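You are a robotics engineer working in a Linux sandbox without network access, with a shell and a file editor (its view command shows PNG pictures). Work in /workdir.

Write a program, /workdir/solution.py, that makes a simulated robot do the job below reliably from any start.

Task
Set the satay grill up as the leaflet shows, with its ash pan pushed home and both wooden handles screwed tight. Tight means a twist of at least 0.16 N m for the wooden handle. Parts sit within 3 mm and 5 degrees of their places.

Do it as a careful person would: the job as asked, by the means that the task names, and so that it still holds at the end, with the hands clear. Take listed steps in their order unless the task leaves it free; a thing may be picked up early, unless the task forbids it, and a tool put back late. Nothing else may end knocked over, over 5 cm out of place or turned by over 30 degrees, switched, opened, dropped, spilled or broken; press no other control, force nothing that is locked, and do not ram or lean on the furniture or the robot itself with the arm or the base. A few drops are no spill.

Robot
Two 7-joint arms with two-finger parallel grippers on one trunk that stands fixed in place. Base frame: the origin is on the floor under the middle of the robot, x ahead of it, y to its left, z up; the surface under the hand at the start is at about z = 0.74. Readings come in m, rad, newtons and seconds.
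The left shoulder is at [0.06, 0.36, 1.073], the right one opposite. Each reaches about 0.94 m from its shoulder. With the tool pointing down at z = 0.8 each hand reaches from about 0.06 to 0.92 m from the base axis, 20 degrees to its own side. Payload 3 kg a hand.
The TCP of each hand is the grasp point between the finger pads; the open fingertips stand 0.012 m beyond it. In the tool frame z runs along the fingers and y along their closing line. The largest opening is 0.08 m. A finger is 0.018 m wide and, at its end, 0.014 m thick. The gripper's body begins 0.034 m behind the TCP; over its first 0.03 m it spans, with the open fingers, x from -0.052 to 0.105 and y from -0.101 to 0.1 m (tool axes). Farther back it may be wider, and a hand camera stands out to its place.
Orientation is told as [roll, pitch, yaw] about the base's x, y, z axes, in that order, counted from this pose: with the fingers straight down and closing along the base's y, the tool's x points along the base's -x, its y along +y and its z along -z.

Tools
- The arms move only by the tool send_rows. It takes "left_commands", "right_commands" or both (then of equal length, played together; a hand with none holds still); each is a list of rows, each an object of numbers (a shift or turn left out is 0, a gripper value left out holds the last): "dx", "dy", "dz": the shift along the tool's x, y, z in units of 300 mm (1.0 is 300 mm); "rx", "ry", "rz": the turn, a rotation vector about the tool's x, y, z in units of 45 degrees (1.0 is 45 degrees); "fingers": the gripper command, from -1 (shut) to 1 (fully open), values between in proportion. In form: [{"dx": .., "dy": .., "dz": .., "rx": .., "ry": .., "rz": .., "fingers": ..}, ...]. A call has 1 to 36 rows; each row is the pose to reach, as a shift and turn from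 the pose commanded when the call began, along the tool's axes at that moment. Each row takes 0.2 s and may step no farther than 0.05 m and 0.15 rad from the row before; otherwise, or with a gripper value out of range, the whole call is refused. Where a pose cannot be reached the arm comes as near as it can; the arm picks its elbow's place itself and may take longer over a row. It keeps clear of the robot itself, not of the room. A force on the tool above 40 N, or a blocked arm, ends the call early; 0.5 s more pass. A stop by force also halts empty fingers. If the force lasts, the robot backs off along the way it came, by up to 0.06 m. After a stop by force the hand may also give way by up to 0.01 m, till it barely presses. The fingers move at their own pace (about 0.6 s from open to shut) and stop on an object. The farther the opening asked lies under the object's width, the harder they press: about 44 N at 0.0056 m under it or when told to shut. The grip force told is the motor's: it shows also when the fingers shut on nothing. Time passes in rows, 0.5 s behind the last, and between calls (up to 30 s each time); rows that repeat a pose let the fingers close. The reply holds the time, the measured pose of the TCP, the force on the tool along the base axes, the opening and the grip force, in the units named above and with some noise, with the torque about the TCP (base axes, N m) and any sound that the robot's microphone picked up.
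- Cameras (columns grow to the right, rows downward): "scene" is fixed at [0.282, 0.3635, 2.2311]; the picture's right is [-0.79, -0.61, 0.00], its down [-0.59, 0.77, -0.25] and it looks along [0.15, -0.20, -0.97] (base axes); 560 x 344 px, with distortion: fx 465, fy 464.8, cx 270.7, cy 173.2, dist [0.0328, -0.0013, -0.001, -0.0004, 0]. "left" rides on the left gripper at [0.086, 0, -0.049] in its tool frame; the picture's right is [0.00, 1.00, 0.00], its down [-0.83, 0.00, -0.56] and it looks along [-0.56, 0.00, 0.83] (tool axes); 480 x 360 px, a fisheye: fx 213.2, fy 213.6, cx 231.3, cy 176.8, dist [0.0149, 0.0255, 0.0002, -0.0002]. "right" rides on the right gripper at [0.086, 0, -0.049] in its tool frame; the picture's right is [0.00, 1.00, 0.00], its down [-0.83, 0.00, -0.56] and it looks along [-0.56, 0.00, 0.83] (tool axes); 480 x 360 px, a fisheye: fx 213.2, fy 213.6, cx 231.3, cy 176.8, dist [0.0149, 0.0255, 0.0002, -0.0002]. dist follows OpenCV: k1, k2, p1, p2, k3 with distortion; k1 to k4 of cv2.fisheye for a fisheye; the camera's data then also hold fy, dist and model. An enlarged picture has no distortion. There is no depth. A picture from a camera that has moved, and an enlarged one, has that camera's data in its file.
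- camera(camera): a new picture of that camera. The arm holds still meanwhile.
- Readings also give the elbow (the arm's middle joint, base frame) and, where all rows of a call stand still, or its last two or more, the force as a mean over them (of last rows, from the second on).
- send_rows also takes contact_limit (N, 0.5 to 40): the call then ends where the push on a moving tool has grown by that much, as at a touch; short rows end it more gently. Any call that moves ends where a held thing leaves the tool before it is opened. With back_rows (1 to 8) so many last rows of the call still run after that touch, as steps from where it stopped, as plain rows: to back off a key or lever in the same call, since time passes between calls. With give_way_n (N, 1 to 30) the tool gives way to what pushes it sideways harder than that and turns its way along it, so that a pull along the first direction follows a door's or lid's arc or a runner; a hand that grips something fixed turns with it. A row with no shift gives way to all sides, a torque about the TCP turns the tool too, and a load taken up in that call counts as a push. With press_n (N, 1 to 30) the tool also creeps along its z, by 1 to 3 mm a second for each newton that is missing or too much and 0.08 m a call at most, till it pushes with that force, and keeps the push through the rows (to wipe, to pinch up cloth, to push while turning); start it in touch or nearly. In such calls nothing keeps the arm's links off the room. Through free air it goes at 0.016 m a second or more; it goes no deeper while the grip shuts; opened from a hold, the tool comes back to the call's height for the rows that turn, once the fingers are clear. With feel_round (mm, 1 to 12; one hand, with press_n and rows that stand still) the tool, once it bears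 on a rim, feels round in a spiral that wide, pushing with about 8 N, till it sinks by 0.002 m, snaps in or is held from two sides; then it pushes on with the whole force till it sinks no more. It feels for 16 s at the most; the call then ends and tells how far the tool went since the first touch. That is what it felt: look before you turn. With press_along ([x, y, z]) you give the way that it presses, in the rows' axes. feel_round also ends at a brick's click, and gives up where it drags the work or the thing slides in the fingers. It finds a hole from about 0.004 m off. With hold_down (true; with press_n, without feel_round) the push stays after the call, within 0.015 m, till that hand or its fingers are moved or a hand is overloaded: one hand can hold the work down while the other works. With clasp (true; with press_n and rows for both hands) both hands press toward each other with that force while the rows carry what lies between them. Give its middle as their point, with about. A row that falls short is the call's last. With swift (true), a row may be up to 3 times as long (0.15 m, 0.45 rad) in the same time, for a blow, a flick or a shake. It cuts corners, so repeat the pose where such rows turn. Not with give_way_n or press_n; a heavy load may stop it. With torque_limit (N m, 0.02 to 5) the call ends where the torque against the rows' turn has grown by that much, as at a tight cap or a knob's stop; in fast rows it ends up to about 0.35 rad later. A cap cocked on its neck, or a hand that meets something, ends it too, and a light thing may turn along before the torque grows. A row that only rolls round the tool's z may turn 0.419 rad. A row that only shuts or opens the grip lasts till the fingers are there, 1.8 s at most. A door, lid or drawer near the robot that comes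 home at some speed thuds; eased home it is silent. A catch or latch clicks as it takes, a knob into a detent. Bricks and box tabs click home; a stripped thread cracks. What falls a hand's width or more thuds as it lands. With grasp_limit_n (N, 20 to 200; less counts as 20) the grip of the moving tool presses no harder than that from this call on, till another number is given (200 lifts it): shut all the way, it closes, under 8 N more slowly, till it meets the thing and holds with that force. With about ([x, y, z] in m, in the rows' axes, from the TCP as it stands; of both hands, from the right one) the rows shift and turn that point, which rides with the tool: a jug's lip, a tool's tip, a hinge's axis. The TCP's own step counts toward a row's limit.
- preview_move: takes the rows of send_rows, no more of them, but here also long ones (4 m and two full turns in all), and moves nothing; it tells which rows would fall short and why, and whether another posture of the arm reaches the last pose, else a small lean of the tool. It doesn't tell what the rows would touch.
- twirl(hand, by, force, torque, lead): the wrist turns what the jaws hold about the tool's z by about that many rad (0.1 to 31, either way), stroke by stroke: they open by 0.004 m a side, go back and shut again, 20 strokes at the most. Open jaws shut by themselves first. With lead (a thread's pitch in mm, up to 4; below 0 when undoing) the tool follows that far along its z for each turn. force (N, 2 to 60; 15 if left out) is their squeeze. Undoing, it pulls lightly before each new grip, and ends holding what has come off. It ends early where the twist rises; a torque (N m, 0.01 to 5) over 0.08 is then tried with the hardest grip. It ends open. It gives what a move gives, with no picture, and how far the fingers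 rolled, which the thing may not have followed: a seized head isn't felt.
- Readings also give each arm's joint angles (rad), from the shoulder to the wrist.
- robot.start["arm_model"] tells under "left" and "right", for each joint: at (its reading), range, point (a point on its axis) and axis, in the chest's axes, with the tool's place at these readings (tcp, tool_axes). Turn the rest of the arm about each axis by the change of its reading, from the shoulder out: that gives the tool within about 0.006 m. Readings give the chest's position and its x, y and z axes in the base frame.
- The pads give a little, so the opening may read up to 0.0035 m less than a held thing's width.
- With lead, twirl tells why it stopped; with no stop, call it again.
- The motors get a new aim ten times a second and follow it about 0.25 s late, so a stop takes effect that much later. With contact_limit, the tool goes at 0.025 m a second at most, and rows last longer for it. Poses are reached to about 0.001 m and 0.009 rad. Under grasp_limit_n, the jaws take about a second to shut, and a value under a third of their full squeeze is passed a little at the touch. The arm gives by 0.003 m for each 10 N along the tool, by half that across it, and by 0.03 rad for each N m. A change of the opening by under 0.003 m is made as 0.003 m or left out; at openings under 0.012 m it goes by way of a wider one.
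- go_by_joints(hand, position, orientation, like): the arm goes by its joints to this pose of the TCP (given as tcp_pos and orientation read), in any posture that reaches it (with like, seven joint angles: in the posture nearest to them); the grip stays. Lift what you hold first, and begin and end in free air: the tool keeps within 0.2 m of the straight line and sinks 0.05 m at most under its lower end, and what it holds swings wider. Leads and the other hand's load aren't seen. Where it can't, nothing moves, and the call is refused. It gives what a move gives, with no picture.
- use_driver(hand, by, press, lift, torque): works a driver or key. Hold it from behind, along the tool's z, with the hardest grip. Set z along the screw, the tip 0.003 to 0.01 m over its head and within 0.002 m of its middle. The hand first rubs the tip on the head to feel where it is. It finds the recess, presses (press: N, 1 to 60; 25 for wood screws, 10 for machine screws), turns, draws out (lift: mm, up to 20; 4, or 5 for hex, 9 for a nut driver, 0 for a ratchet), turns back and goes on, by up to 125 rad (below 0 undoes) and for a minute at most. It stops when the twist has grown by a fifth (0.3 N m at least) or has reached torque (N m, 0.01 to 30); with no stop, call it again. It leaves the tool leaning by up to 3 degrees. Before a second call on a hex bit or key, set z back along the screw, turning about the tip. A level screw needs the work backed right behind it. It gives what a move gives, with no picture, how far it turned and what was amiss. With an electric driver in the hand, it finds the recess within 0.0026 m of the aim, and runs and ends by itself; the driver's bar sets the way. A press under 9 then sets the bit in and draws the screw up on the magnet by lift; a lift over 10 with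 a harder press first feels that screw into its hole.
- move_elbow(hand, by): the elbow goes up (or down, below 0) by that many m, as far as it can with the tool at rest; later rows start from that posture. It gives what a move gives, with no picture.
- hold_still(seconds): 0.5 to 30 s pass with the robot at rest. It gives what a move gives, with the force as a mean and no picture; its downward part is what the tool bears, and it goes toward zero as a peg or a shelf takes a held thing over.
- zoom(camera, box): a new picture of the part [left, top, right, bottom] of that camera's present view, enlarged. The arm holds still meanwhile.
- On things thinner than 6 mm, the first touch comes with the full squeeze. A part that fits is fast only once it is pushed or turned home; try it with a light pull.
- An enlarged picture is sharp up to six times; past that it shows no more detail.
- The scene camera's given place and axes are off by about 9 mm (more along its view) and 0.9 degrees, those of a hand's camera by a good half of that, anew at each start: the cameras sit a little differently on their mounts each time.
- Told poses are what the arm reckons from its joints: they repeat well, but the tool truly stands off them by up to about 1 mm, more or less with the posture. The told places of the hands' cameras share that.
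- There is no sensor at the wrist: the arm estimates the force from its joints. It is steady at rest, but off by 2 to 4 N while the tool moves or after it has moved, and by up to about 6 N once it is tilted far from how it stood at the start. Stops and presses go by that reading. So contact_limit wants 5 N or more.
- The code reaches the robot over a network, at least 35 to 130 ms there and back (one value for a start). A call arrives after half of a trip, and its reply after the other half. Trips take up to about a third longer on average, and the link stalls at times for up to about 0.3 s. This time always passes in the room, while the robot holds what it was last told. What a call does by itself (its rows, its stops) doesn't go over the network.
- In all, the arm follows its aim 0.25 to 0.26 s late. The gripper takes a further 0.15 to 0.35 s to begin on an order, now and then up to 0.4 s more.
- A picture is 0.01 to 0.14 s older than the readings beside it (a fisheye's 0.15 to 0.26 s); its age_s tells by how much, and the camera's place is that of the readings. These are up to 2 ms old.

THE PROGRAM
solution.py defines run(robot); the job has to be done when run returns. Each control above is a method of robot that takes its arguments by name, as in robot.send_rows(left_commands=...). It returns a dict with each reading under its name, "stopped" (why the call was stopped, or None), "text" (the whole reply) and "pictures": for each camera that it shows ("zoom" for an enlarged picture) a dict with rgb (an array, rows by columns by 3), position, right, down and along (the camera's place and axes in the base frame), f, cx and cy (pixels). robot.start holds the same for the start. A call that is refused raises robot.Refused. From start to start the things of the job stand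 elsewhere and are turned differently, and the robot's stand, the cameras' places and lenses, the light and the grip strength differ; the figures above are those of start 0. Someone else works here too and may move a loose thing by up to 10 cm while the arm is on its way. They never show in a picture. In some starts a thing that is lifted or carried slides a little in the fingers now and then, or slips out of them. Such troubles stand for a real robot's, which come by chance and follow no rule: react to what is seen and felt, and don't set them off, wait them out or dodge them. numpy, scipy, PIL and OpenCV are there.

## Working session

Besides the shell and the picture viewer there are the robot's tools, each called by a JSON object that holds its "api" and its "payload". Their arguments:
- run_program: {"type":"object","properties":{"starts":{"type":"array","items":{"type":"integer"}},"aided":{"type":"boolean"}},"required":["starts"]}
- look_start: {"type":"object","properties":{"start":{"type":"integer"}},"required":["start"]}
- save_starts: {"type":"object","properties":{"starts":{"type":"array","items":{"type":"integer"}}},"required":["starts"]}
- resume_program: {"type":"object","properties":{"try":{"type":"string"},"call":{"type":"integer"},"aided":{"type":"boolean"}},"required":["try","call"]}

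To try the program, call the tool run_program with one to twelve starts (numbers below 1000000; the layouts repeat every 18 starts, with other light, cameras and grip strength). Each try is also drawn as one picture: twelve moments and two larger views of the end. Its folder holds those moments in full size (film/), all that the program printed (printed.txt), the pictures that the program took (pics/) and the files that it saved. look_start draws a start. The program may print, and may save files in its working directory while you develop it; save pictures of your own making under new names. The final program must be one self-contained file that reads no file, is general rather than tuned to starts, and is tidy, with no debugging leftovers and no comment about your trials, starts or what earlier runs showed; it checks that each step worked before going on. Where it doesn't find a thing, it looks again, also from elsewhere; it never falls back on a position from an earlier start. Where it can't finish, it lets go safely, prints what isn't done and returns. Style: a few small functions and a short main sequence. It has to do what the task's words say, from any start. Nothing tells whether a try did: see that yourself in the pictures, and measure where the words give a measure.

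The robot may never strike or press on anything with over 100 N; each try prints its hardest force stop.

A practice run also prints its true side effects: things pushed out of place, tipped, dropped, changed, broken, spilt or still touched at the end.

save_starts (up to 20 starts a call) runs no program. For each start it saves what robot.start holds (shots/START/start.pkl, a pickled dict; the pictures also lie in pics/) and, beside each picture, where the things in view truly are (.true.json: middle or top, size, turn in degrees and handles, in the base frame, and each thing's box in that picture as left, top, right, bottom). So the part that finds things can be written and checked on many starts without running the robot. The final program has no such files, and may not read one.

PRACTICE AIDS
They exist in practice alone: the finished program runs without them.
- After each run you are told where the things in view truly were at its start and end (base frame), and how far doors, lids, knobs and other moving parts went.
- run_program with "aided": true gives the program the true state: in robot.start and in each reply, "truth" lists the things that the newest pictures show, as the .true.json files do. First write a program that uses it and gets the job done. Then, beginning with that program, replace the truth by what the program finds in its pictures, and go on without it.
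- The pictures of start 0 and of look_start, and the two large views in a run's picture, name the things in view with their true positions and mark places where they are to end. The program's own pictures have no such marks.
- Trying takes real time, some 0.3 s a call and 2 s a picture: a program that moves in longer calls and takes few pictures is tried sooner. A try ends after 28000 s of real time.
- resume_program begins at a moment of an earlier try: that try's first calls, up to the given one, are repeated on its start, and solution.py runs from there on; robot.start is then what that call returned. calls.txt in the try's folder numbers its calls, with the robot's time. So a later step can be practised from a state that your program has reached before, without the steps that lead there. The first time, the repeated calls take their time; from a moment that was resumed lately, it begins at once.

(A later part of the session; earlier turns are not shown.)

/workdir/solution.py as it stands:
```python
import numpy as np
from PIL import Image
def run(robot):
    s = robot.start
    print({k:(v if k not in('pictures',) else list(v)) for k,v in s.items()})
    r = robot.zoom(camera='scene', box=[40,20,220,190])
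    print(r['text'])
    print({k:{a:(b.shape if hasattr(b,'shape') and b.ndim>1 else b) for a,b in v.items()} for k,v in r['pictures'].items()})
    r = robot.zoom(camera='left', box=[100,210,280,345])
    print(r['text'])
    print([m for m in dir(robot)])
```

View /workdir/pics/scenes0.png

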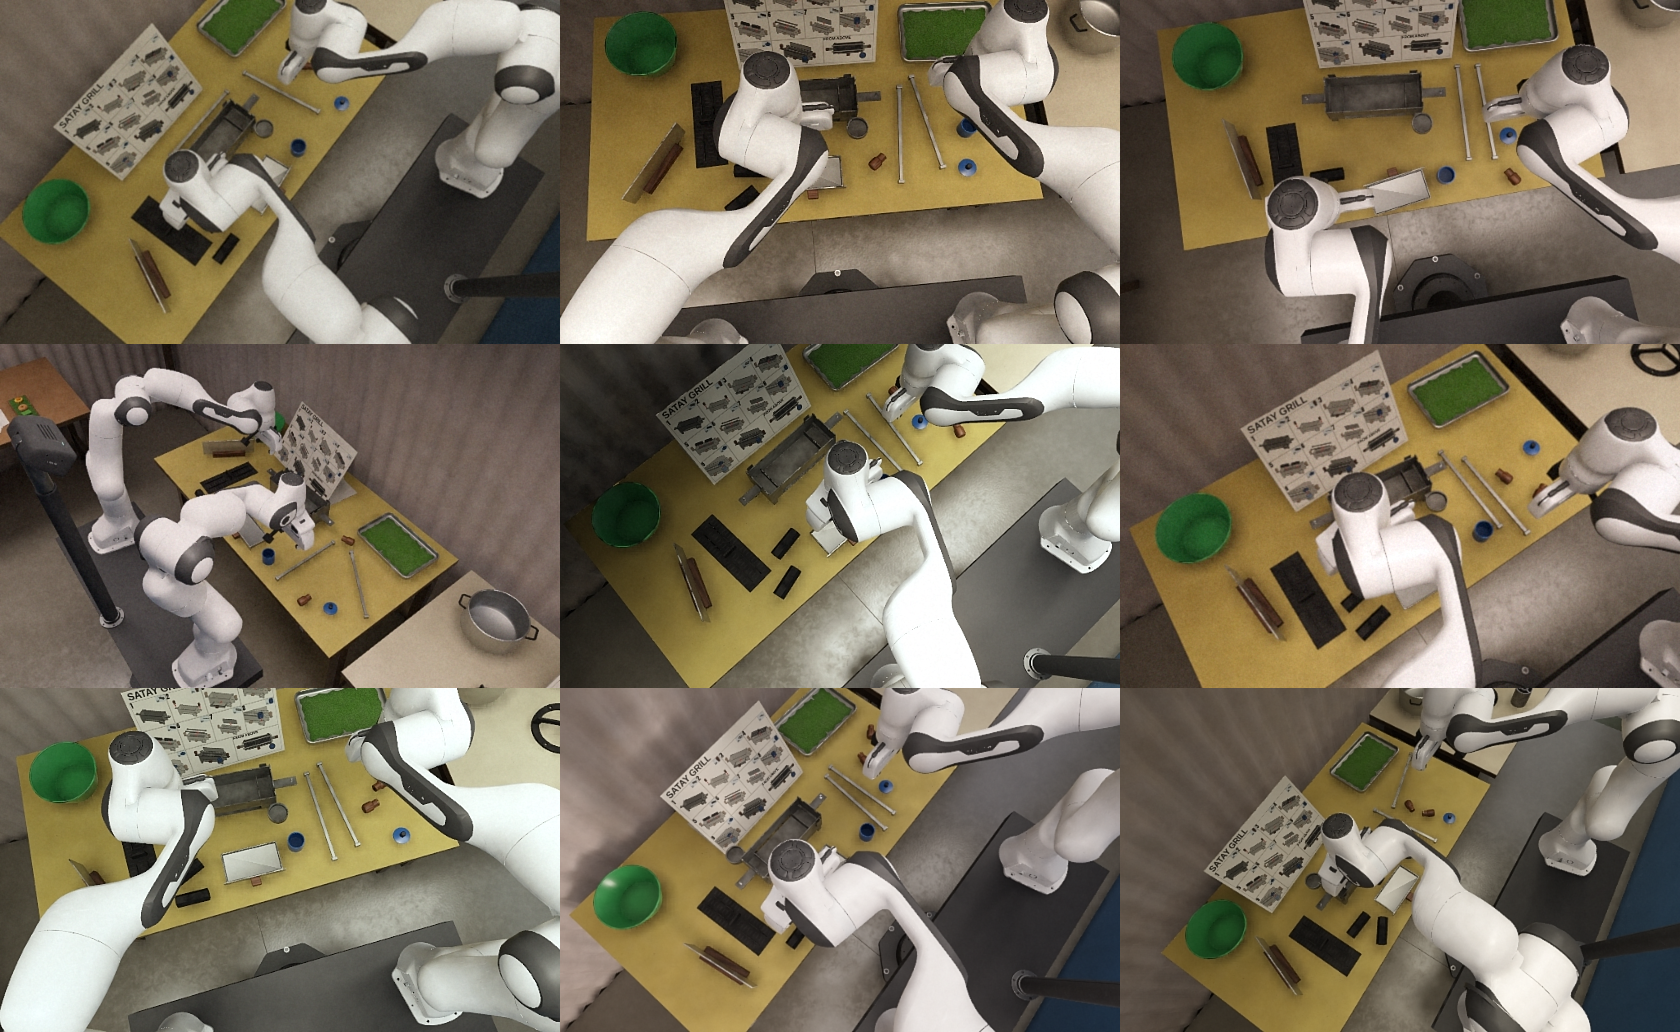

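View /workdir/pics/scenes1.png

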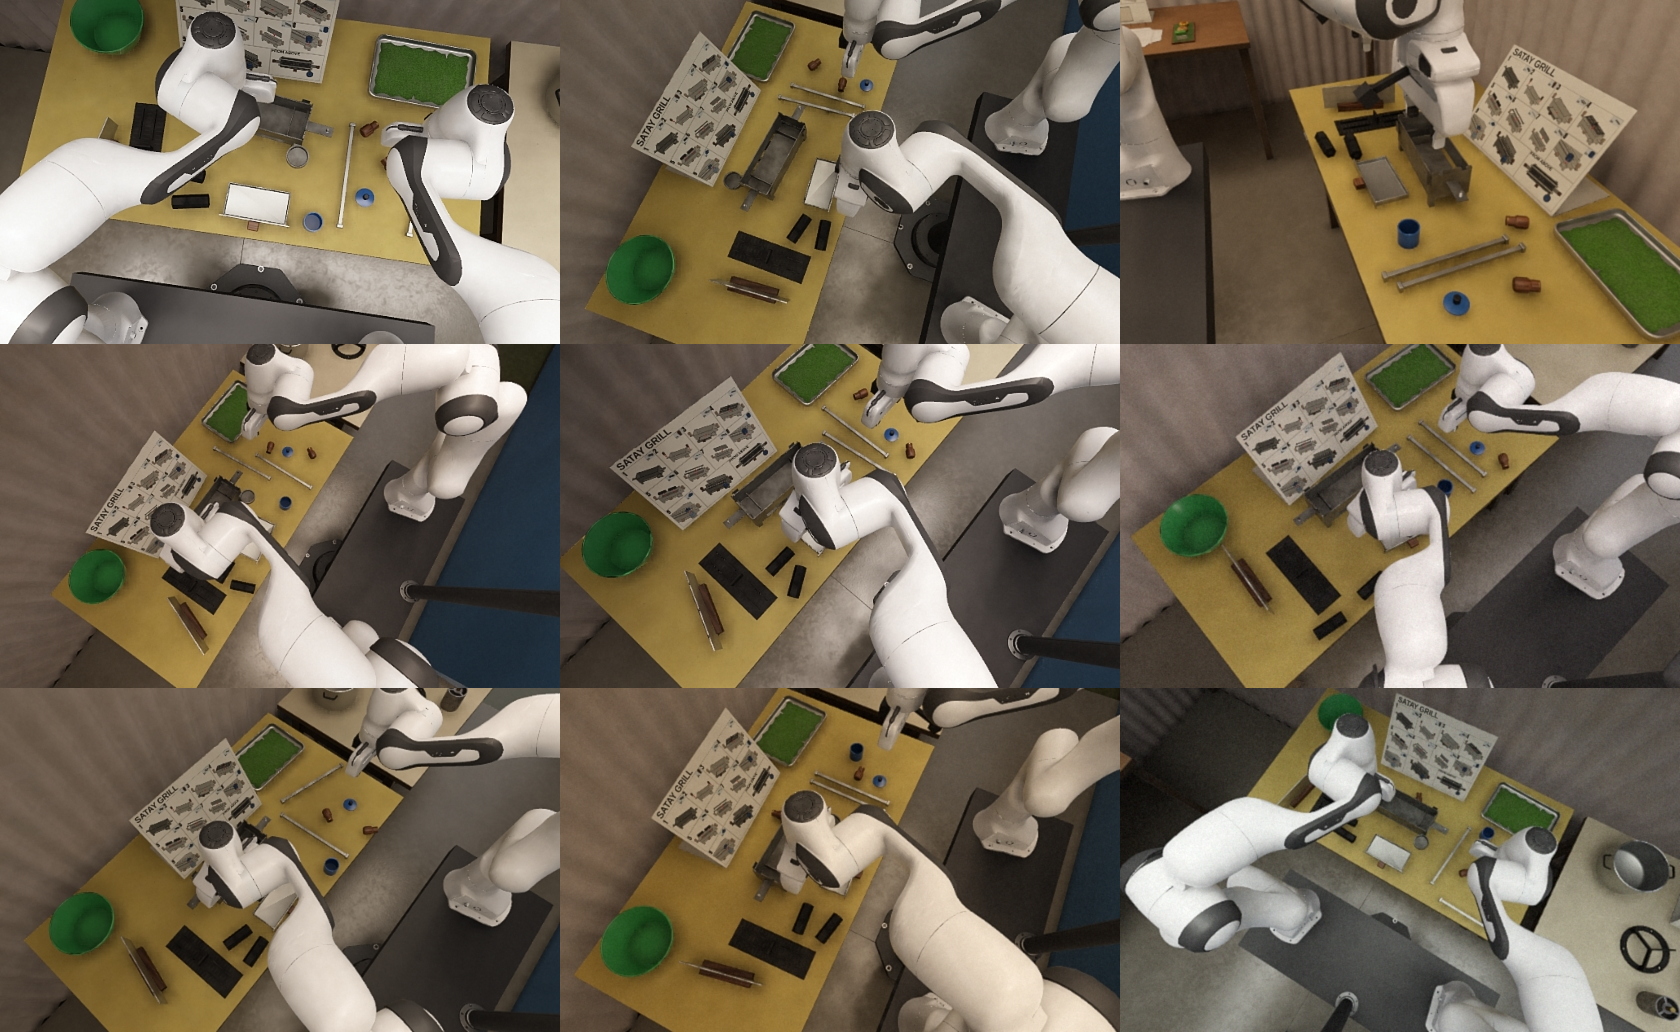

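```bash
cd /workdir; cat > truthlib.py <<'EOF'
import json
def truth(s):
    T={}
    for c in ['scene','left','right']:
        for t in json.load(open(f'/workdir/shots/{s}/pics/000_{c}.true.json'))['things']:
            T[(t['name'],tuple(t['centre']))]=t
    return [T[k] for k in sorted(T)]
EOF
python3 - <<'EOF'
from truthlib import *
import collections
D=collections.defaultdict(list)
for s in range(18):
    for t in truth(s): D[t['name']].append((s,t))
for n,L in D.items():
    print(n, set(tuple(t['size']) for s,t in L), set(t['tilt'] for s,t in L), set(tuple(t['foot_top_z']) for s,t in L))
    print('   ', ' '.join(f"{s}:({t['centre'][0]:.2f},{t['centre'][1]:.2f},{t['yaw']:.0f})" for s,t in L))
EOF
```

```text
ash pan {(0.196, 0.123, 0.024)} {0} {(0.74, 0.764)}
    0:(0.51,0.10,-84) 1:(0.49,0.06,-91) 2:(0.55,0.14,97) 3:(0.46,0.04,-95) 4:(0.51,0.15,-90) 5:(0.57,0.07,86) 6:(0.48,0.04,-92) 7:(0.54,0.11,-88) 8:(0.51,0.14,-92) 9:(0.41,0.03,-92) 10:(0.62,0.06,-86) 11:(0.60,0.12,-90) 12:(0.48,0.16,-83) 13:(0.52,0.10,-89) 14:(0.48,-0.02,-104) 15:(0.52,0.10,-86) 16:(0.47,0.03,-84) 17:(0.42,0.17,-89)
basting pot {(0.052, 0.052, 0.048)} {0} {(0.74, 0.788)}
    0:(0.50,-0.06,-172) 1:(0.60,-0.41,-162) 2:(0.56,-0.01,179) 3:(0.45,-0.14,-132) 4:(0.53,-0.04,-150) 5:(0.58,-0.15,179) 6:(0.52,-0.11,-81) 7:(0.52,-0.09,-9) 8:(0.56,-0.01,14) 9:(0.39,-0.13,-141) 10:(0.59,-0.15,104) 11:(0.60,-0.11,41) 12:(0.47,-0.04,-68) 13:(0.51,-0.08,-116) 14:(0.50,-0.20,0) 15:(0.47,-0.12,8) 16:(0.63,-0.42,104) 17:(0.71,-0.16,126)
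basting pot lid {(0.053, 0.053, 0.03)} {0} {(0.74, 0.77)}
    0:(0.48,-0.29,123) 1:(0.48,-0.39,54) 2:(0.65,-0.23,-1) 3:(0.50,-0.46,103) 4:(0.61,-0.28,-111) 5:(0.71,-0.46,13) 6:(0.45,-0.44,-51) 7:(0.58,-0.28,116) 8:(0.50,-0.24,-1) 9:(0.48,-0.27,108) 10:(0.60,-0.37,-40) 11:(0.63,-0.30,21) 12:(0.59,-0.26,175) 13:(0.58,-0.31,-82) 14:(0.54,-0.41,-103) 15:(0.56,-0.39,-179) 16:(0.50,-0.35,-127) 17:(0.57,-0.32,-94)
charcoal log {(0.1, 0.039, 0.034)} {0} {(0.74, 0.774)}
    0:(0.49,0.34,-89) 0:(0.56,0.28,-106) 1:(0.44,0.26,-54) 1:(0.53,0.23,-95) 2:(0.54,0.32,-108) 2:(0.62,0.34,-91) 3:(0.41,0.30,-98) 3:(0.53,0.23,-98) 4:(0.50,0.39,-74) 4:(0.59,0.32,-79) 5:(0.54,0.25,-80) 5:(0.62,0.24,-80) 6:(0.44,0.23,-92) 6:(0.52,0.23,-66) 7:(0.48,0.32,-87) 7:(0.59,0.28,-93) 8:(0.48,0.31,120) 8:(0.57,0.34,-95) 9:(0.40,0.21,-80) 9:(0.47,0.23,-94) 10:(0.57,0.24,-82) 10:(0.66,0.24,-105) 11:(0.51,0.33,-86) 11:(0.59,0.28,-94) 12:(0.43,0.36,21) 12:(0.53,0.35,-88) 13:(0.49,0.30,-64) 13:(0.57,0.29,-93) 14:(0.41,0.36,82) 14:(0.42,0.18,-89) 15:(0.48,0.28,-85) 15:(0.56,0.28,-103) 16:(0.43,0.23,-102) 16:(0.52,0.24,-84) 17:(0.41,0.37,87) 17:(0.47,0.40,-89)
fire grate {(0.268, 0.093, 0.034)} {0} {(0.74, 0.774)}
    0:(0.67,0.40,1) 1:(0.69,0.35,2) 2:(0.67,0.46,0) 3:(0.59,0.36,-4) 4:(0.69,0.46,5) 5:(0.70,0.36,1) 6:(0.61,0.37,2) 7:(0.68,0.42,3) 8:(0.63,0.47,0) 9:(0.53,0.37,3) 10:(0.72,0.36,0) 11:(0.70,0.41,-3) 12:(0.60,0.47,-1) 13:(0.64,0.42,-2) 14:(0.60,0.32,0) 15:(0.60,0.41,1) 16:(0.57,0.37,2) 17:(0.51,0.52,2)
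satay grill {(0.424, 0.18, 0.117)} {0} {(0.74, 0.857)}
    0:(0.69,0.10,-90) 1:(0.67,0.06,-91) 2:(0.79,0.16,-97) 3:(0.70,0.01,-89) 4:(0.75,0.13,-88) 5:(0.79,0.04,-97) 6:(0.68,0.05,-95) 7:(0.74,0.12,89) 8:(0.73,0.16,87) 9:(0.63,0.06,-98) 10:(0.85,0.04,84) 11:(0.79,0.10,85) 12:(0.68,0.17,-91) 13:(0.71,0.11,-96) 14:(0.68,0.03,-92) 15:(0.71,0.10,-88) 16:(0.64,0.05,-90) 17:(0.59,0.20,-90)
skewer bar {(0.306, 0.018, 0.018)} {0} {(0.74, 0.758)}
    0:(0.68,-0.20,-173) 0:(0.83,0.07,89) 1:(0.60,-0.21,174) 1:(0.63,-0.29,10) 2:(0.73,-0.18,-1) 2:(0.74,-0.11,-4) 3:(0.57,-0.23,1) 3:(0.66,-0.44,57) 4:(0.65,-0.20,-9) 4:(0.66,-0.12,-2) 5:(0.65,-0.26,1) 5:(0.71,-0.21,0) 6:(0.58,-0.21,0) 6:(0.61,-0.28,-174) 7:(0.63,-0.17,-7) 7:(0.64,-0.22,-1) 8:(0.64,-0.11,2) 8:(0.77,-0.31,106) 9:(0.54,-0.21,-1) 9:(0.54,-0.42,174) 10:(0.73,-0.28,0) 10:(0.76,-0.22,3) 11:(0.66,-0.19,0) 11:(0.69,-0.23,0) 12:(0.56,-0.17,-1) 12:(0.74,-0.10,3) 13:(0.62,-0.17,6) 13:(0.69,-0.23,180) 14:(0.58,-0.27,4) 14:(0.60,-0.34,3) 15:(0.59,-0.19,3) 15:(0.74,-0.37,-106) 16:(0.58,-0.28,0) 16:(0.58,-0.23,0) 17:(0.36,-0.27,88) 17:(0.56,-0.07,-5)
slotted block {(0.044, 0.16, 0.026)} {0} {(0.74, 0.766)}
    0:(0.62,0.55,-113) 3:(0.69,0.50,-123) 11:(0.68,0.53,-101)
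wind shield {(0.25, 0.004, 0.08)} {0} {(0.748, 0.828)}
    0:(0.62,0.55,-23) 1:(0.56,0.49,-35) 2:(0.70,0.57,12) 3:(0.69,0.50,-33) 4:(0.68,0.60,-17) 5:(0.75,0.48,7) 6:(0.52,0.49,24) 7:(0.60,0.54,9) 8:(0.71,0.60,-17) 9:(0.46,0.48,-11) 10:(0.73,0.47,4) 11:(0.68,0.53,-11) 12:(0.53,0.58,-20) 13:(0.64,0.55,-24) 14:(0.68,0.45,-4) 15:(0.71,0.55,-13) 16:(0.65,0.49,11) 17:(0.48,0.64,-9)
wooden handle {(0.032, 0.032, 0.053)} {90} {(0.74, 0.772)}
    0:(0.65,-0.41,-153) 0:(0.67,-0.33,-154) 1:(0.52,-0.13,-51) 1:(0.76,-0.43,-169) 2:(0.52,-0.22,30) 2:(0.70,-0.34,-104) 3:(0.44,-0.38,-3) 3:(0.77,-0.27,110) 4:(0.51,-0.35,-22) 4:(0.74,-0.29,176) 5:(0.58,-0.38,-65) 5:(0.68,-0.32,13) 6:(0.57,-0.38,-77) 6:(0.63,-0.43,109) 7:(0.71,-0.32,-19) 7:(0.76,-0.43,-55) 8:(0.58,-0.21,38) 8:(0.67,-0.20,149) 9:(0.58,-0.33,44) 9:(0.68,-0.26,-48) 10:(0.70,-0.34,97) 10:(0.83,-0.39,-122) 11:(0.78,-0.32,-26) 11:(0.86,-0.16,150) 12:(0.50,-0.31,-33) 12:(0.67,-0.23,106) 13:(0.48,-0.30,-44) 13:(0.76,-0.37,66) 14:(0.44,-0.43,147) 14:(0.68,-0.48,-128) 15:(0.44,-0.34,-136) 15:(0.60,-0.29,147) 16:(0.58,-0.34,-88) 16:(0.77,-0.06,8) 17:(0.52,-0.16,-42) 17:(0.71,0.17,25)
grill leaflet {(0.42, 0.193, 0.265)} {0} {(0.74, 1.005)}
    3:(0.93,0.14,-96) 6:(0.93,0.04,-90) 8:(0.98,0.27,-87) 9:(0.90,0.10,-90) 12:(0.92,0.26,-83) 15:(0.94,0.04,-92)
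satay tray {(0.3, 0.2, 0.022)} {0} {(0.74, 0.762)}
    9:(0.87,-0.40,-93) 12:(0.92,-0.30,-93)
```

```bash
cd /workdir; cat > lib0.py <<'EOF'
import numpy as np, cv2, pickle
from scipy.spatial.transform import Rotation as Rot
R0 = np.diag([-1., 1., -1.])
def ori(r=0,p=0,y=0): return Rot.from_euler('xyz',[r,p,y]).as_matrix() @ R0
def rpy(R): return Rot.from_matrix(R @ R0).as_euler('xyz')
class Bot:
    def __init__(s, robot):
        s.r = robot; s.last = robot.start
    def pose(s, h):
        return np.array(s.last[h+'_tcp_pos'],float), ori(*s.last[h+'_orientation'])
    def do(s, name, **k):
        r = getattr(s.r, name)(**k)
        if 'left_tcp_pos' in r: s.last = r
        return r
    def move(s, h, p=None, R=None, fingers=None, step=0.045, turn=0.14, **k):
        p0, R0_ = s.pose(h)
        p = p0 if p is None else np.array(p,float); R = R0_ if R is None else R
        d = R0_.T @ (p-p0); rv = Rot.from_matrix(R0_.T @ R).as_rotvec()
        n = int(max(1, np.ceil(np.linalg.norm(d)/step), np.ceil(np.linalg.norm(rv)/turn)))
        rows=[]
        for i in range(1,min(n,36)+1):
            a=i/n; row=dict(zip(['dx','dy','dz','rx','ry','rz'], map(float,np.r_[d*a/0.3, rv*a/(np.pi/4)])))
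            if fingers is not None: row['fingers']=fingers
            rows.append(row)
        r = s.do('send_rows', **{h+'_commands':rows}, **k)
        if n>36 and not r['stopped']: return s.move(h,p,R,fingers,step,turn,**k)
        p1,R1=s.pose(h)
        print(h,'move ->',np.round(p1,4),'err',np.round((p1-p)*1000,1),np.round(Rot.from_matrix(R1@R.T).as_rotvec(),3),'F',r[h+'_contact_force'],'stop',r['stopped'])
        return r
    def look(s, h, eye, target, yaw=None):
        """put hand camera at eye looking at target, picture's right level"""
        eye=np.array(eye,float); a=np.array(target,float)-eye; a/=np.linalg.norm(a)
        if yaw is None: yaw=np.arctan2(a[1],a[0])
        right=np.array([-np.sin(yaw),np.cos(yaw),0]); right-=a*(a@right); right/=np.linalg.norm(right)
        down=np.cross(a,right)
        C=np.c_[right,down,a]
        Ct=np.c_[[0,1,0],[-0.827,0,-0.5622],[-0.5622,0,0.827]]
        R=C@Ct.T
        U,_,V=np.linalg.svd(R); R=U@V
        return s.move(h, eye-R@np.array([0.086,0,-0.049]), R)
def project(pic, P):
    P=np.atleast_2d(P)-pic['position']
    x,y,z=P@pic['right'],P@pic['down'],P@pic['along']
    if pic.get('model')=='fisheye':
        r=np.hypot(x,y)+1e-12; t=np.arctan2(r,z); k=pic['dist']
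        td=t*(1+k[0]*t**2+k[1]*t**4+k[2]*t**6+k[3]*t**8)
        u,v=x/r*td,y/r*td
    else:
        u,v=x/z,y/z
        if 'dist' in pic:
            k=pic['dist']; r2=u*u+v*v; g=1+k[0]*r2+k[1]*r2**2+k[4]*r2**3
            u,v=u*g+2*k[2]*u*v+k[3]*(r2+2*u*u), v*g+k[2]*(r2+2*v*v)+2*k[3]*u*v
    return np.c_[u*pic['f']+pic['cx'], v*pic.get('fy',pic['f'])+pic['cy']]
EOF
cat > body.py <<'EOF'
def run(robot):
    b=Bot(robot)
    r=b.look('left',[0.62,0.12,1.12],[0.95,0.12,0.80])
    print(r['text']); print(list(r), list(r['pictures']))
    r=b.do('camera',camera='left'); print(r['text'], list(r))
    print({k:v for k,v in r['pictures']['left'].items() if k!='rgb'})
    r=b.do('zoom',camera='left',box=[120,100,340,280]); print(r['text'])
    print({k:v for k,v in r['pictures']['zoom'].items() if k!='rgb'})
    r=b.do('zoom',camera='left',box=[20,20,100,100]); print(r['text'])
    print({k:v for k,v in r['pictures']['zoom'].items() if k!='rgb'})
EOF
cat lib0.py body.py > solution.py
```

```text
(no output)
```

{"api": "run_program", "payload": {"starts": [0], "aided": true}}

```text
start 0: the program ran to its end; ended at 2 s after 4 calls; force stops 0; side effects: none; picture: runs/003_start0/film.png
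truly, at the start (base frame, m): satay grill middle [0.686, 0.1, 0.798], turned -90.0 degrees; ash pan middle [0.508, 0.099, 0.752], turned -84.0 degrees; fire grate middle [0.668, 0.404, 0.757], turned 1.0 degrees; charcoal log middle [0.488, 0.344, 0.757], turned -89.0 degrees; skewer bar middle [0.828, 0.066, 0.749], turned 89.0 degrees; charcoal log middle [0.559, 0.283, 0.757], turned -106.0 degrees; skewer bar middle [0.676, -0.196, 0.749], turned -173.0 degrees; wind shield middle [0.618, 0.548, 0.788], turned -23.0 degrees; basting pot middle [0.504, -0.063, 0.764], turned -172.0 degrees; basting pot lid middle [0.482, -0.29, 0.755], turned 123.0 degrees; wooden handle middle [0.649, -0.412, 0.756], turned -153.0 degrees; wooden handle middle [0.665, -0.328, 0.756], turned -154.0 degrees; slotted block middle [0.618, 0.548, 0.753], turned -113.0 degrees
truly, at the end (base frame, m): satay grill middle [0.686, 0.1, 0.798], turned -90.0 degrees; ash pan middle [0.508, 0.099, 0.752], turned -84.0 degrees; fire grate middle [0.668, 0.404, 0.757], turned 1.0 degrees; charcoal log middle [0.488, 0.344, 0.757], turned -89.0 degrees; skewer bar middle [0.828, 0.066, 0.749], turned 89.0 degrees; charcoal log middle [0.559, 0.283, 0.757], turned -106.0 degrees; skewer bar middle [0.676, -0.196, 0.749], turned -173.0 degrees; wind shield middle [0.618, 0.548, 0.788], turned -23.0 degrees; basting pot middle [0.504, -0.063, 0.764], turned -172.0 degrees; basting pot lid middle [0.482, -0.29, 0.755], turned 123.0 degrees; wooden handle middle [0.649, -0.412, 0.756], turned -153.0 degrees; wooden handle middle [0.665, -0.328, 0.756], turned -154.0 degrees; grill leaflet middle [0.999, 0.167, 0.873], turned -90.0 degrees
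left move -> [0.714  0.1197 1.0893] err [-0.1 -0.3 -0.1] [-0.     0.001  0.002] F [0.0, -1.5, 0.4] stop None
t: 1.6
left_tcp_pos: [0.714, 0.1197, 1.0893]
left_orientation: [0.0, -0.203, 0.002]
left_contact_force: [0.0, -1.5, 0.4]
left_ft_torque: [0.22, 0.06, 0.28]
left_opening: 0.08
left_grip_force: 0.1
left_joint angles: [0.237, 0.349, 0.152, 1.607, -0.15, 1.005, 0.447]
left_elbow: [0.2362, 0.3042, 1.342]
right_tcp_pos: [0.5976, -0.1854, 1.063]
right_orientation: [0.0, -0.002, 0.0]
right_contact_force: [0.8, 1.7, -1.2]
right_ft_torque: [-0.28, 0.16, 0.0]
right_opening: 0.08
right_grip_force: 0.1
right_joint angles: [0.23, 0.061, 0.086, 2.016, -0.005, 1.065, 0.318]
right_elbow: [0.1569, -0.3299, 1.3831]
left joints allow a turn about the tool's z of: [4.363, -1.745]
chest position: [-0.0003, 0.0001, 1.0729]
chest axes: [[1.0, -0.0001, 0.0002], [0.0001, 1.0, -0.0002], [-0.0002, 0.0002, 1.0]]
['stopped', 'text', 't', 'left_tcp_pos', 'left_orientation', 'left_contact_force', 'left_ft_torque', 'left_opening', 'left_grip_force', 'left_joint angles', 'left_elbow', 'right_tcp_pos', 'right_orientation', 'right_contact_force', 'right_ft_torque', 'right_opening', 'right_grip_force', 'right_joint angles', 'right_elbow', "left joints allow a turn about the tool's z of", 'chest position', 'chest axes', 'truth', 'pictures'] []
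taken ['stopped', 'text', 'taken', 'truth', 'pictures']
{'position': array([0.6199, 0.1193, 1.12  ]), 'right': array([ 8.e-04,  1.e+00, -1.e-04]), 'down': array([ 6.960e-01, -5.000e-04,  7.181e-01]), 'along': array([ 7.181e-01, -6.000e-04, -6.960e-01]), 'f': 213.2, 'cx': 231.3, 'cy': 176.8, 'fy': 213.6, 'dist': array([ 0.0149,  0.0255,  0.0002, -0.0002]), 'model': 'fisheye', 'age_s': 0.198}
1.84 times; it has an f, cx and cy of its own
{'position': array([0.6198, 0.1195, 1.1196]), 'right': array([ 7.e-04,  1.e+00, -5.e-04]), 'down': array([ 6.959e-01, -2.000e-04,  7.182e-01]), 'along': array([ 0.7182, -0.0008, -0.6959]), 'f': 392.2, 'cx': 243.3, 'cy': 207.9, 'age_s': 0.184}
1.31 times; it has an f, cx and cy of its own
{'position': array([0.6199, 0.1196, 1.1197]), 'right': array([ 3.e-04,  1.e+00, -9.e-04]), 'down': array([6.953e-01, 4.000e-04, 7.187e-01]), 'along': array([ 0.7187, -0.0009, -0.6953]), 'f': 279.6, 'cx': 599.4, 'cy': 599.4, 'age_s': 0.17}
```

```bash
cd /workdir; ls runs/003_start0/pics; cat runs/003_start0/calls.txt; python3 -c "
from PIL import Image
import glob
fs=sorted(glob.glob('runs/003_start0/pics/00[1-9]*.png'))
ims=[Image.open(f) for f in fs]; print([i.size for i in ims])
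W=Image.new('RGB',(sum(i.size[0] for i in ims),max(i.size[1] for i in ims)))
x=0
for i in ims: W.paste(i,(x,0)); x+=i.size[0]
W.save('pics/m.png')"
```

```text
000_left.json
000_left.png
000_right.json
000_right.png
000_scene.json
000_scene.png
002_left.json
002_left.png
003_zoom.json
003_zoom.png
004_zoom.json
004_zoom.png
1 1.6 s send_rows
2 1.7 s camera
3 1.8 s zoom
4 1.9 s zoom
[(480, 360), (480, 480), (480, 480)]
```

View /workdir/pics/m.png

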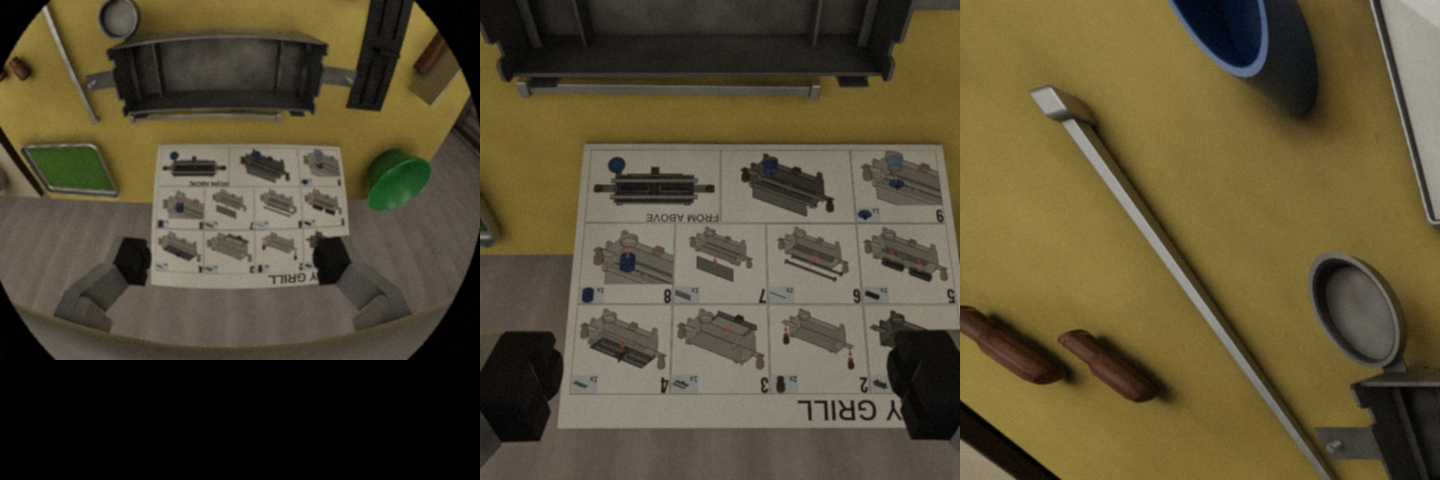

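```bash
cd /workdir; cat >> lib0.py <<'EOF'
from PIL import Image
def zoom_at(b, h, P, half):
    pic=b.pic[h]
    u,v=project(pic,P)[0]
    box=[int(u-half),int(v-half),int(u+half),int(v+half)]
    box=[max(0,box[0]),max(0,box[1]),min(479,box[2]),min(359,box[3])]
    r=b.do('zoom',camera=h,box=box)
    return r['pictures']['zoom']
def snap(b,h):
    if not hasattr(b,'pic'): b.pic={}
    b.pic[h]=b.do('camera',camera=h)['pictures'][h]
    return b.pic[h]
def sheet(ims,name,cols=3,rot=True):
    ims=[np.asarray(i) for i in ims]
    ims=[i[::-1,::-1] if rot else i for i in ims]
    while len(ims)%cols: ims.append(np.zeros_like(ims[0]))
    Image.fromarray(np.vstack([np.hstack(ims[i:i+cols]) for i in range(0,len(ims),cols)])).save(name)
EOF
cat > body.py <<'EOF'
def run(robot):
    b=Bot(robot)
    o=np.array([0.903,0.167,0.742]); up=np.array([np.cos(1.08),0,np.sin(1.08)]); n=np.array([-up[2],0,up[0]])
    ims=[]
    for row,v in enumerate([0.205,0.125,0.045]):
        ys=[0.15,0.05,-0.05,-0.15] if row<2 else [0.15,0.02,-0.13]
        for y in ys:
            P=o+up*v+np.array([0,y,0])
            b.look('left',P+n*0.27+np.array([0,0,0.05]),P+np.array([0,0,0.02]))
            snap(b,'left')
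            ims.append(zoom_at(b,'left',P,48 if row<2 else 60)['rgb'])
    sheet(ims[:6],'leaf1.png'); sheet(ims[6:],'leaf2.png')
EOF
cat lib0.py body.py > solution.py
```

```text
(no output)
```

{"api": "run_program", "payload": {"starts": [0], "aided": true}}

```text
start 0: the program ran to its end; ended at 19 s after 33 calls; force stops 0; side effects: none; picture: runs/004_start0/film.png
truly, at the start (base frame, m): satay grill middle [0.686, 0.1, 0.798], turned -90.0 degrees; ash pan middle [0.508, 0.099, 0.752], turned -84.0 degrees; fire grate middle [0.668, 0.404, 0.757], turned 1.0 degrees; charcoal log middle [0.488, 0.344, 0.757], turned -89.0 degrees; skewer bar middle [0.828, 0.066, 0.749], turned 89.0 degrees; charcoal log middle [0.559, 0.283, 0.757], turned -106.0 degrees; skewer bar middle [0.676, -0.196, 0.749], turned -173.0 degrees; wind shield middle [0.618, 0.548, 0.788], turned -23.0 degrees; basting pot middle [0.504, -0.063, 0.764], turned -172.0 degrees; basting pot lid middle [0.482, -0.29, 0.755], turned 123.0 degrees; wooden handle middle [0.649, -0.412, 0.756], turned -153.0 degrees; wooden handle middle [0.665, -0.328, 0.756], turned -154.0 degrees; slotted block middle [0.618, 0.548, 0.753], turned -113.0 degrees
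truly, at the end (base frame, m): satay grill middle [0.686, 0.1, 0.798], turned -90.0 degrees; ash pan middle [0.508, 0.099, 0.752], turned -84.0 degrees; fire grate middle [0.668, 0.404, 0.757], turned 1.0 degrees; charcoal log middle [0.488, 0.344, 0.757], turned -89.0 degrees; skewer bar middle [0.828, 0.066, 0.749], turned 89.0 degrees; charcoal log middle [0.559, 0.283, 0.757], turned -106.0 degrees; skewer bar middle [0.676, -0.196, 0.749], turned -173.0 degrees; wind shield middle [0.618, 0.548, 0.788], turned -23.0 degrees; basting pot middle [0.504, -0.063, 0.764], turned -172.0 degrees; basting pot lid middle [0.482, -0.29, 0.755], turned 123.0 degrees; wooden handle middle [0.649, -0.412, 0.756], turned -153.0 degrees; wooden handle middle [0.665, -0.328, 0.756], turned -154.0 degrees; grill leaflet middle [0.999, 0.167, 0.873], turned -90.0 degrees
left move -> [0.8601 0.3171 1.0877] err [0.4 0.1 0.3] [-0.002  0.002 -0.001] F [-0.7, -1.2, -1.0] stop None
left move -> [0.859  0.2169 1.0871] err [-0.7 -0.1 -0.3] [ 0.006 -0.004  0.002] F [-0.6, -1.3, 1.8] stop None
left move -> [0.8596 0.1174 1.0872] err [-0.1  0.4 -0.2] [-0.003  0.004  0.001] F [0.6, -1.5, 1.1] stop None
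left move -> [0.8589 0.0597 1.088 ] err [-0.8 42.7  0.6] [-0.    -0.003 -0.002] F [0.5, -1.9, 0.5] stop None
left move -> [0.8222 0.3164 1.0161] err [ 0.2 -0.6 -0.8] [-0.003 -0.003 -0.004] F [1.7, -2.0, 0.9] stop None
left move -> [0.8219 0.2184 1.0168] err [-0.1  1.4 -0.1] [0.003 0.    0.01 ] F [1.4, -0.8, -0.4] stop None
left move -> [0.8219 0.1165 1.0176] err [-0.1 -0.5  0.7] [ 0.003  0.001 -0.006] F [0.8, -2.2, 0.9] stop None
left move -> [0.8212 0.0169 1.0169] err [-0.8 -0.1  0. ] [ 0.     0.001 -0.005] F [0.6, -0.4, -0.3] stop None
left move -> [0.7825 0.3161 0.9455] err [-1.8 -0.9 -0.8] [-0.005  0.001  0.   ] F [1.6, -0.7, -0.9] stop None
left move -> [0.7855 0.1875 0.9462] err [ 1.2  0.5 -0.1] [-0.     0.002  0.005] F [2.4, -1.2, -1.5] stop None
left move -> [0.7837 0.037  0.9465] err [-0.6 -0.   0.2] [-0.     0.002  0.005] F [0.6, -1.7, -0.3] stop None
```

View /workdir/runs/004_start0/leaf1.png

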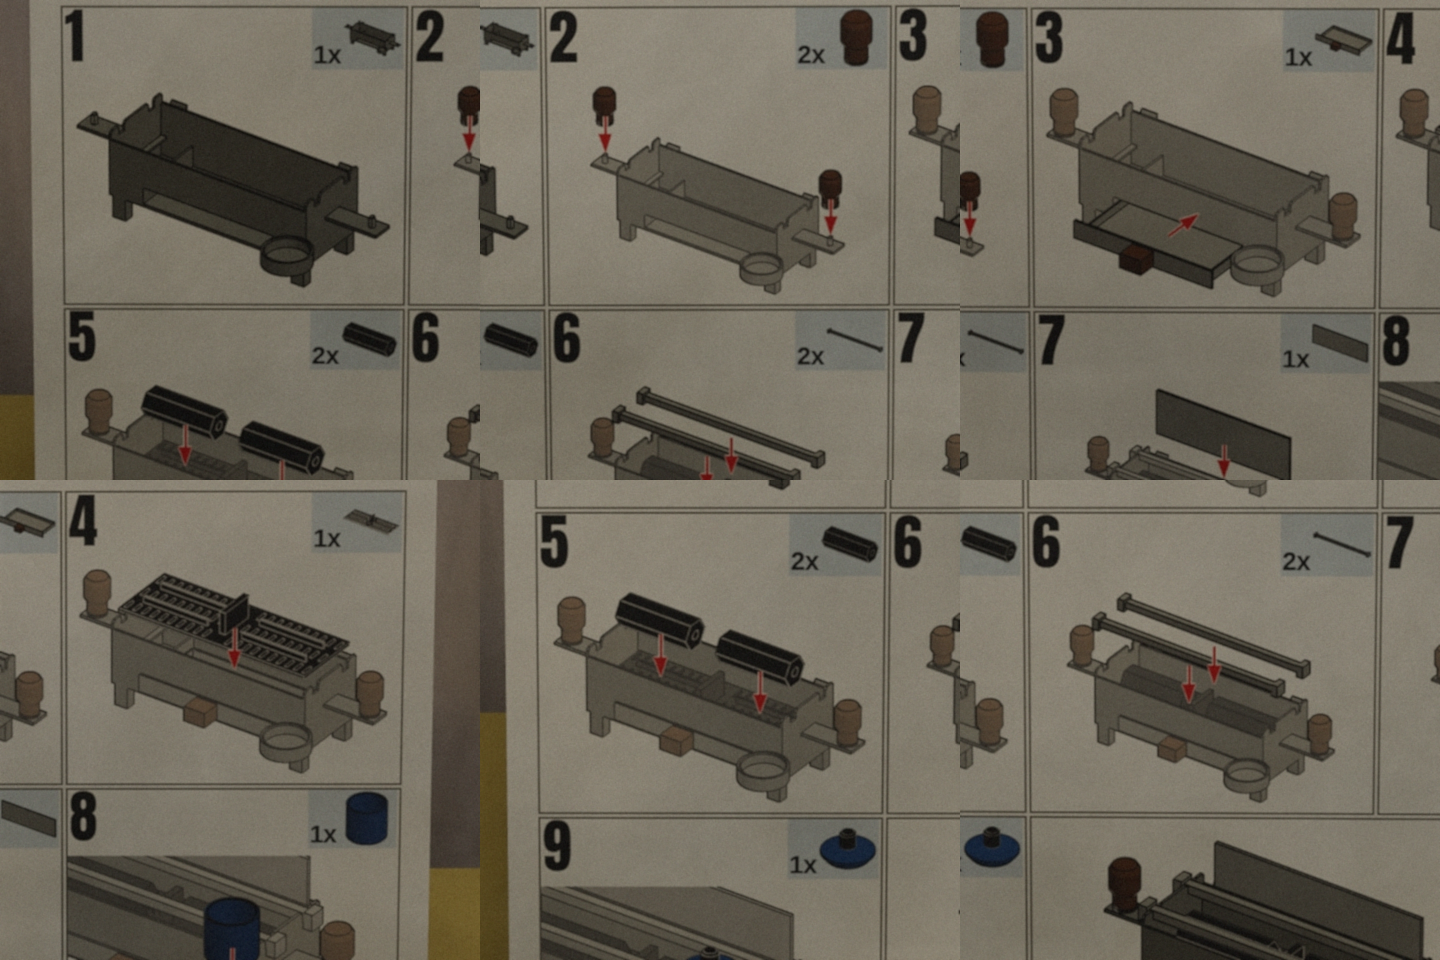

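View /workdir/runs/004_start0/leaf2.png

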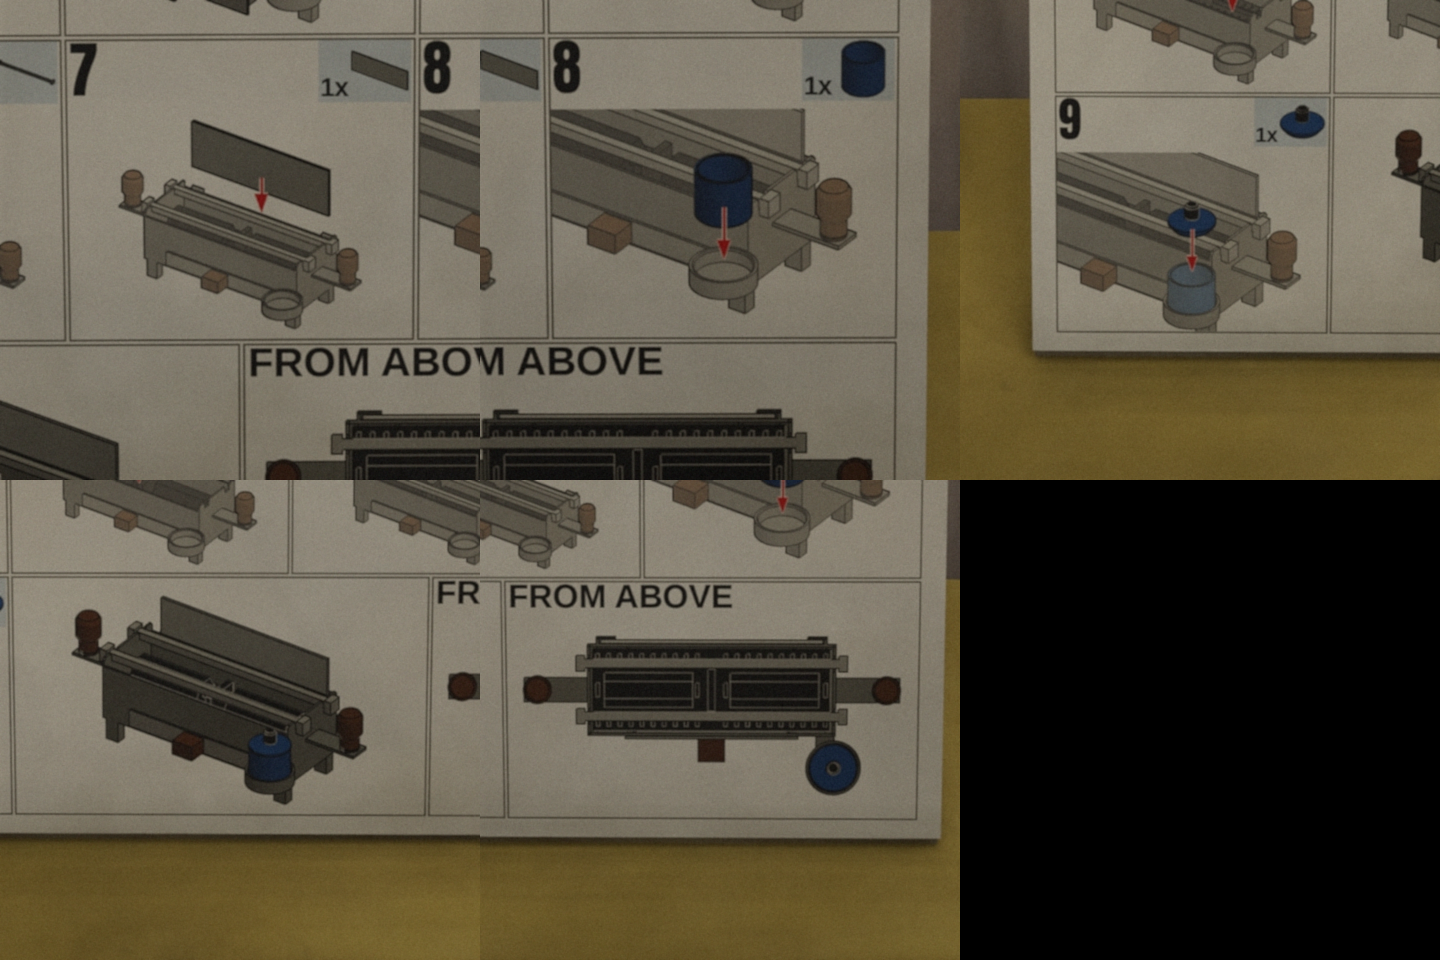

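```bash
cd /workdir; cat >> lib0.py <<'EOF'
def zoom_m(b,h,P,half_m):
    pic=b.pic[h]; d=np.linalg.norm(np.array(P)-pic['position'])
    return zoom_at(b,h,np.array(P,float),max(14,half_m/d*pic['f']))
def save(name,obj): pickle.dump(obj,open(name,'wb'))
EOF
cat > body.py <<'EOF'
def run(robot):
    b=Bot(robot); out=[]
    def view(h,eye,tgt,zs,yaw=None):
        b.look(h,eye,tgt,yaw); p=snap(b,h); out.append((h,b.pose(h),p))
        for P,hm in zs: out.append((h,b.pose(h),zoom_m(b,h,P,hm)))
    g=np.array([0.72,0.10,0.80])
    Y=lambda y,x=0,z=0: g+[x,y,z]
    b.move('right',[0.45,-0.45,1.1])
    view('left',[0.46,0.10,0.96],g,[(Y(0.14),0.08),(Y(0),0.08),(Y(-0.14),0.08)],0)
    view('left',[0.62,0.10,1.08],Y(0,0.05),[(Y(0.14,0,0.03),0.08),(Y(0,0,0.03),0.08),(Y(-0.14,0,0.03),0.08)],0)
    view('left',[0.71,0.24,1.05],Y(0.14,0.08),[(Y(0.15,0,0.03),0.07),(Y(0.12,0.045,0.05),0.035)],0)
    view('left',[0.72,0.47,1.0],Y(0.14),[(Y(0.15,0,0.03),0.07),(Y(-0.14,0,0.03),0.09)],-np.pi/2)
    view('left',[0.50,0.42,1.0],[0.668,0.404,0.75],[([0.6,0.404,0.75],0.08),([0.72,0.404,0.75],0.08),([0.488,0.344,0.757],0.07),([0.618,0.548,0.77],0.12)],0)
    view('left',[0.67,0.22,1.03],[0.668,0.404,0.75],[([0.6,0.404,0.75],0.08),([0.72,0.404,0.75],0.08),([0.618,0.548,0.77],0.13)],np.pi/2)
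    view('left',[0.42,0.10,1.0],[0.55,0.1,0.75],[([0.508,0.099,0.752],0.11),([0.46,0.099,0.752],0.05)],0)
    view('left',[0.50,0.33,0.95],[0.50,0.1,0.75],[([0.508,0.099,0.752],0.09)],-np.pi/2)
    b.move('left',[0.45,0.45,1.1],ori())
    view('right',[0.72,-0.30,0.98],Y(-0.14),[(Y(-0.15,-0.02,0.02),0.09),(Y(-0.19,0,0.03),0.03)],np.pi/2)
    view('right',[0.63,-0.04,1.05],Y(-0.14,0.05),[(Y(-0.15,0,0.03),0.07),(Y(-0.13,-0.09,0.0),0.045)],0)
    view('right',[0.45,-0.37,0.90],[0.657,-0.37,0.756],[([0.649,-0.412,0.756],0.04),([0.665,-0.328,0.756],0.04),([0.53,-0.215,0.75],0.03)],0)
    view('right',[0.64,-0.37,0.98],[0.72,-0.37,0.756],[([0.649,-0.412,0.756],0.04),([0.665,-0.328,0.756],0.04)],0)
    view('right',[0.78,-0.27,0.92],[0.657,-0.37,0.756],[([0.649,-0.412,0.756],0.04),([0.665,-0.328,0.756],0.04)],-2.2)
    view('right',[0.30,-0.29,0.90],[0.482,-0.29,0.755],[([0.482,-0.29,0.755],0.04),([0.504,-0.063,0.764],0.04)],0)
    view('right',[0.48,-0.06,1.0],[0.56,-0.06,0.755],[([0.504,-0.063,0.764],0.04)],0)
    save('survey.pkl',out)
    z=[p['rgb'] for h,_,p in out if 'model' not in p]
    print(len(z))
    for k in range(0,len(z),6): sheet(z[k:k+6],f's{k//6}.png')
EOF
cat lib0.py body.py > solution.py
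```

```text
(no output)
```

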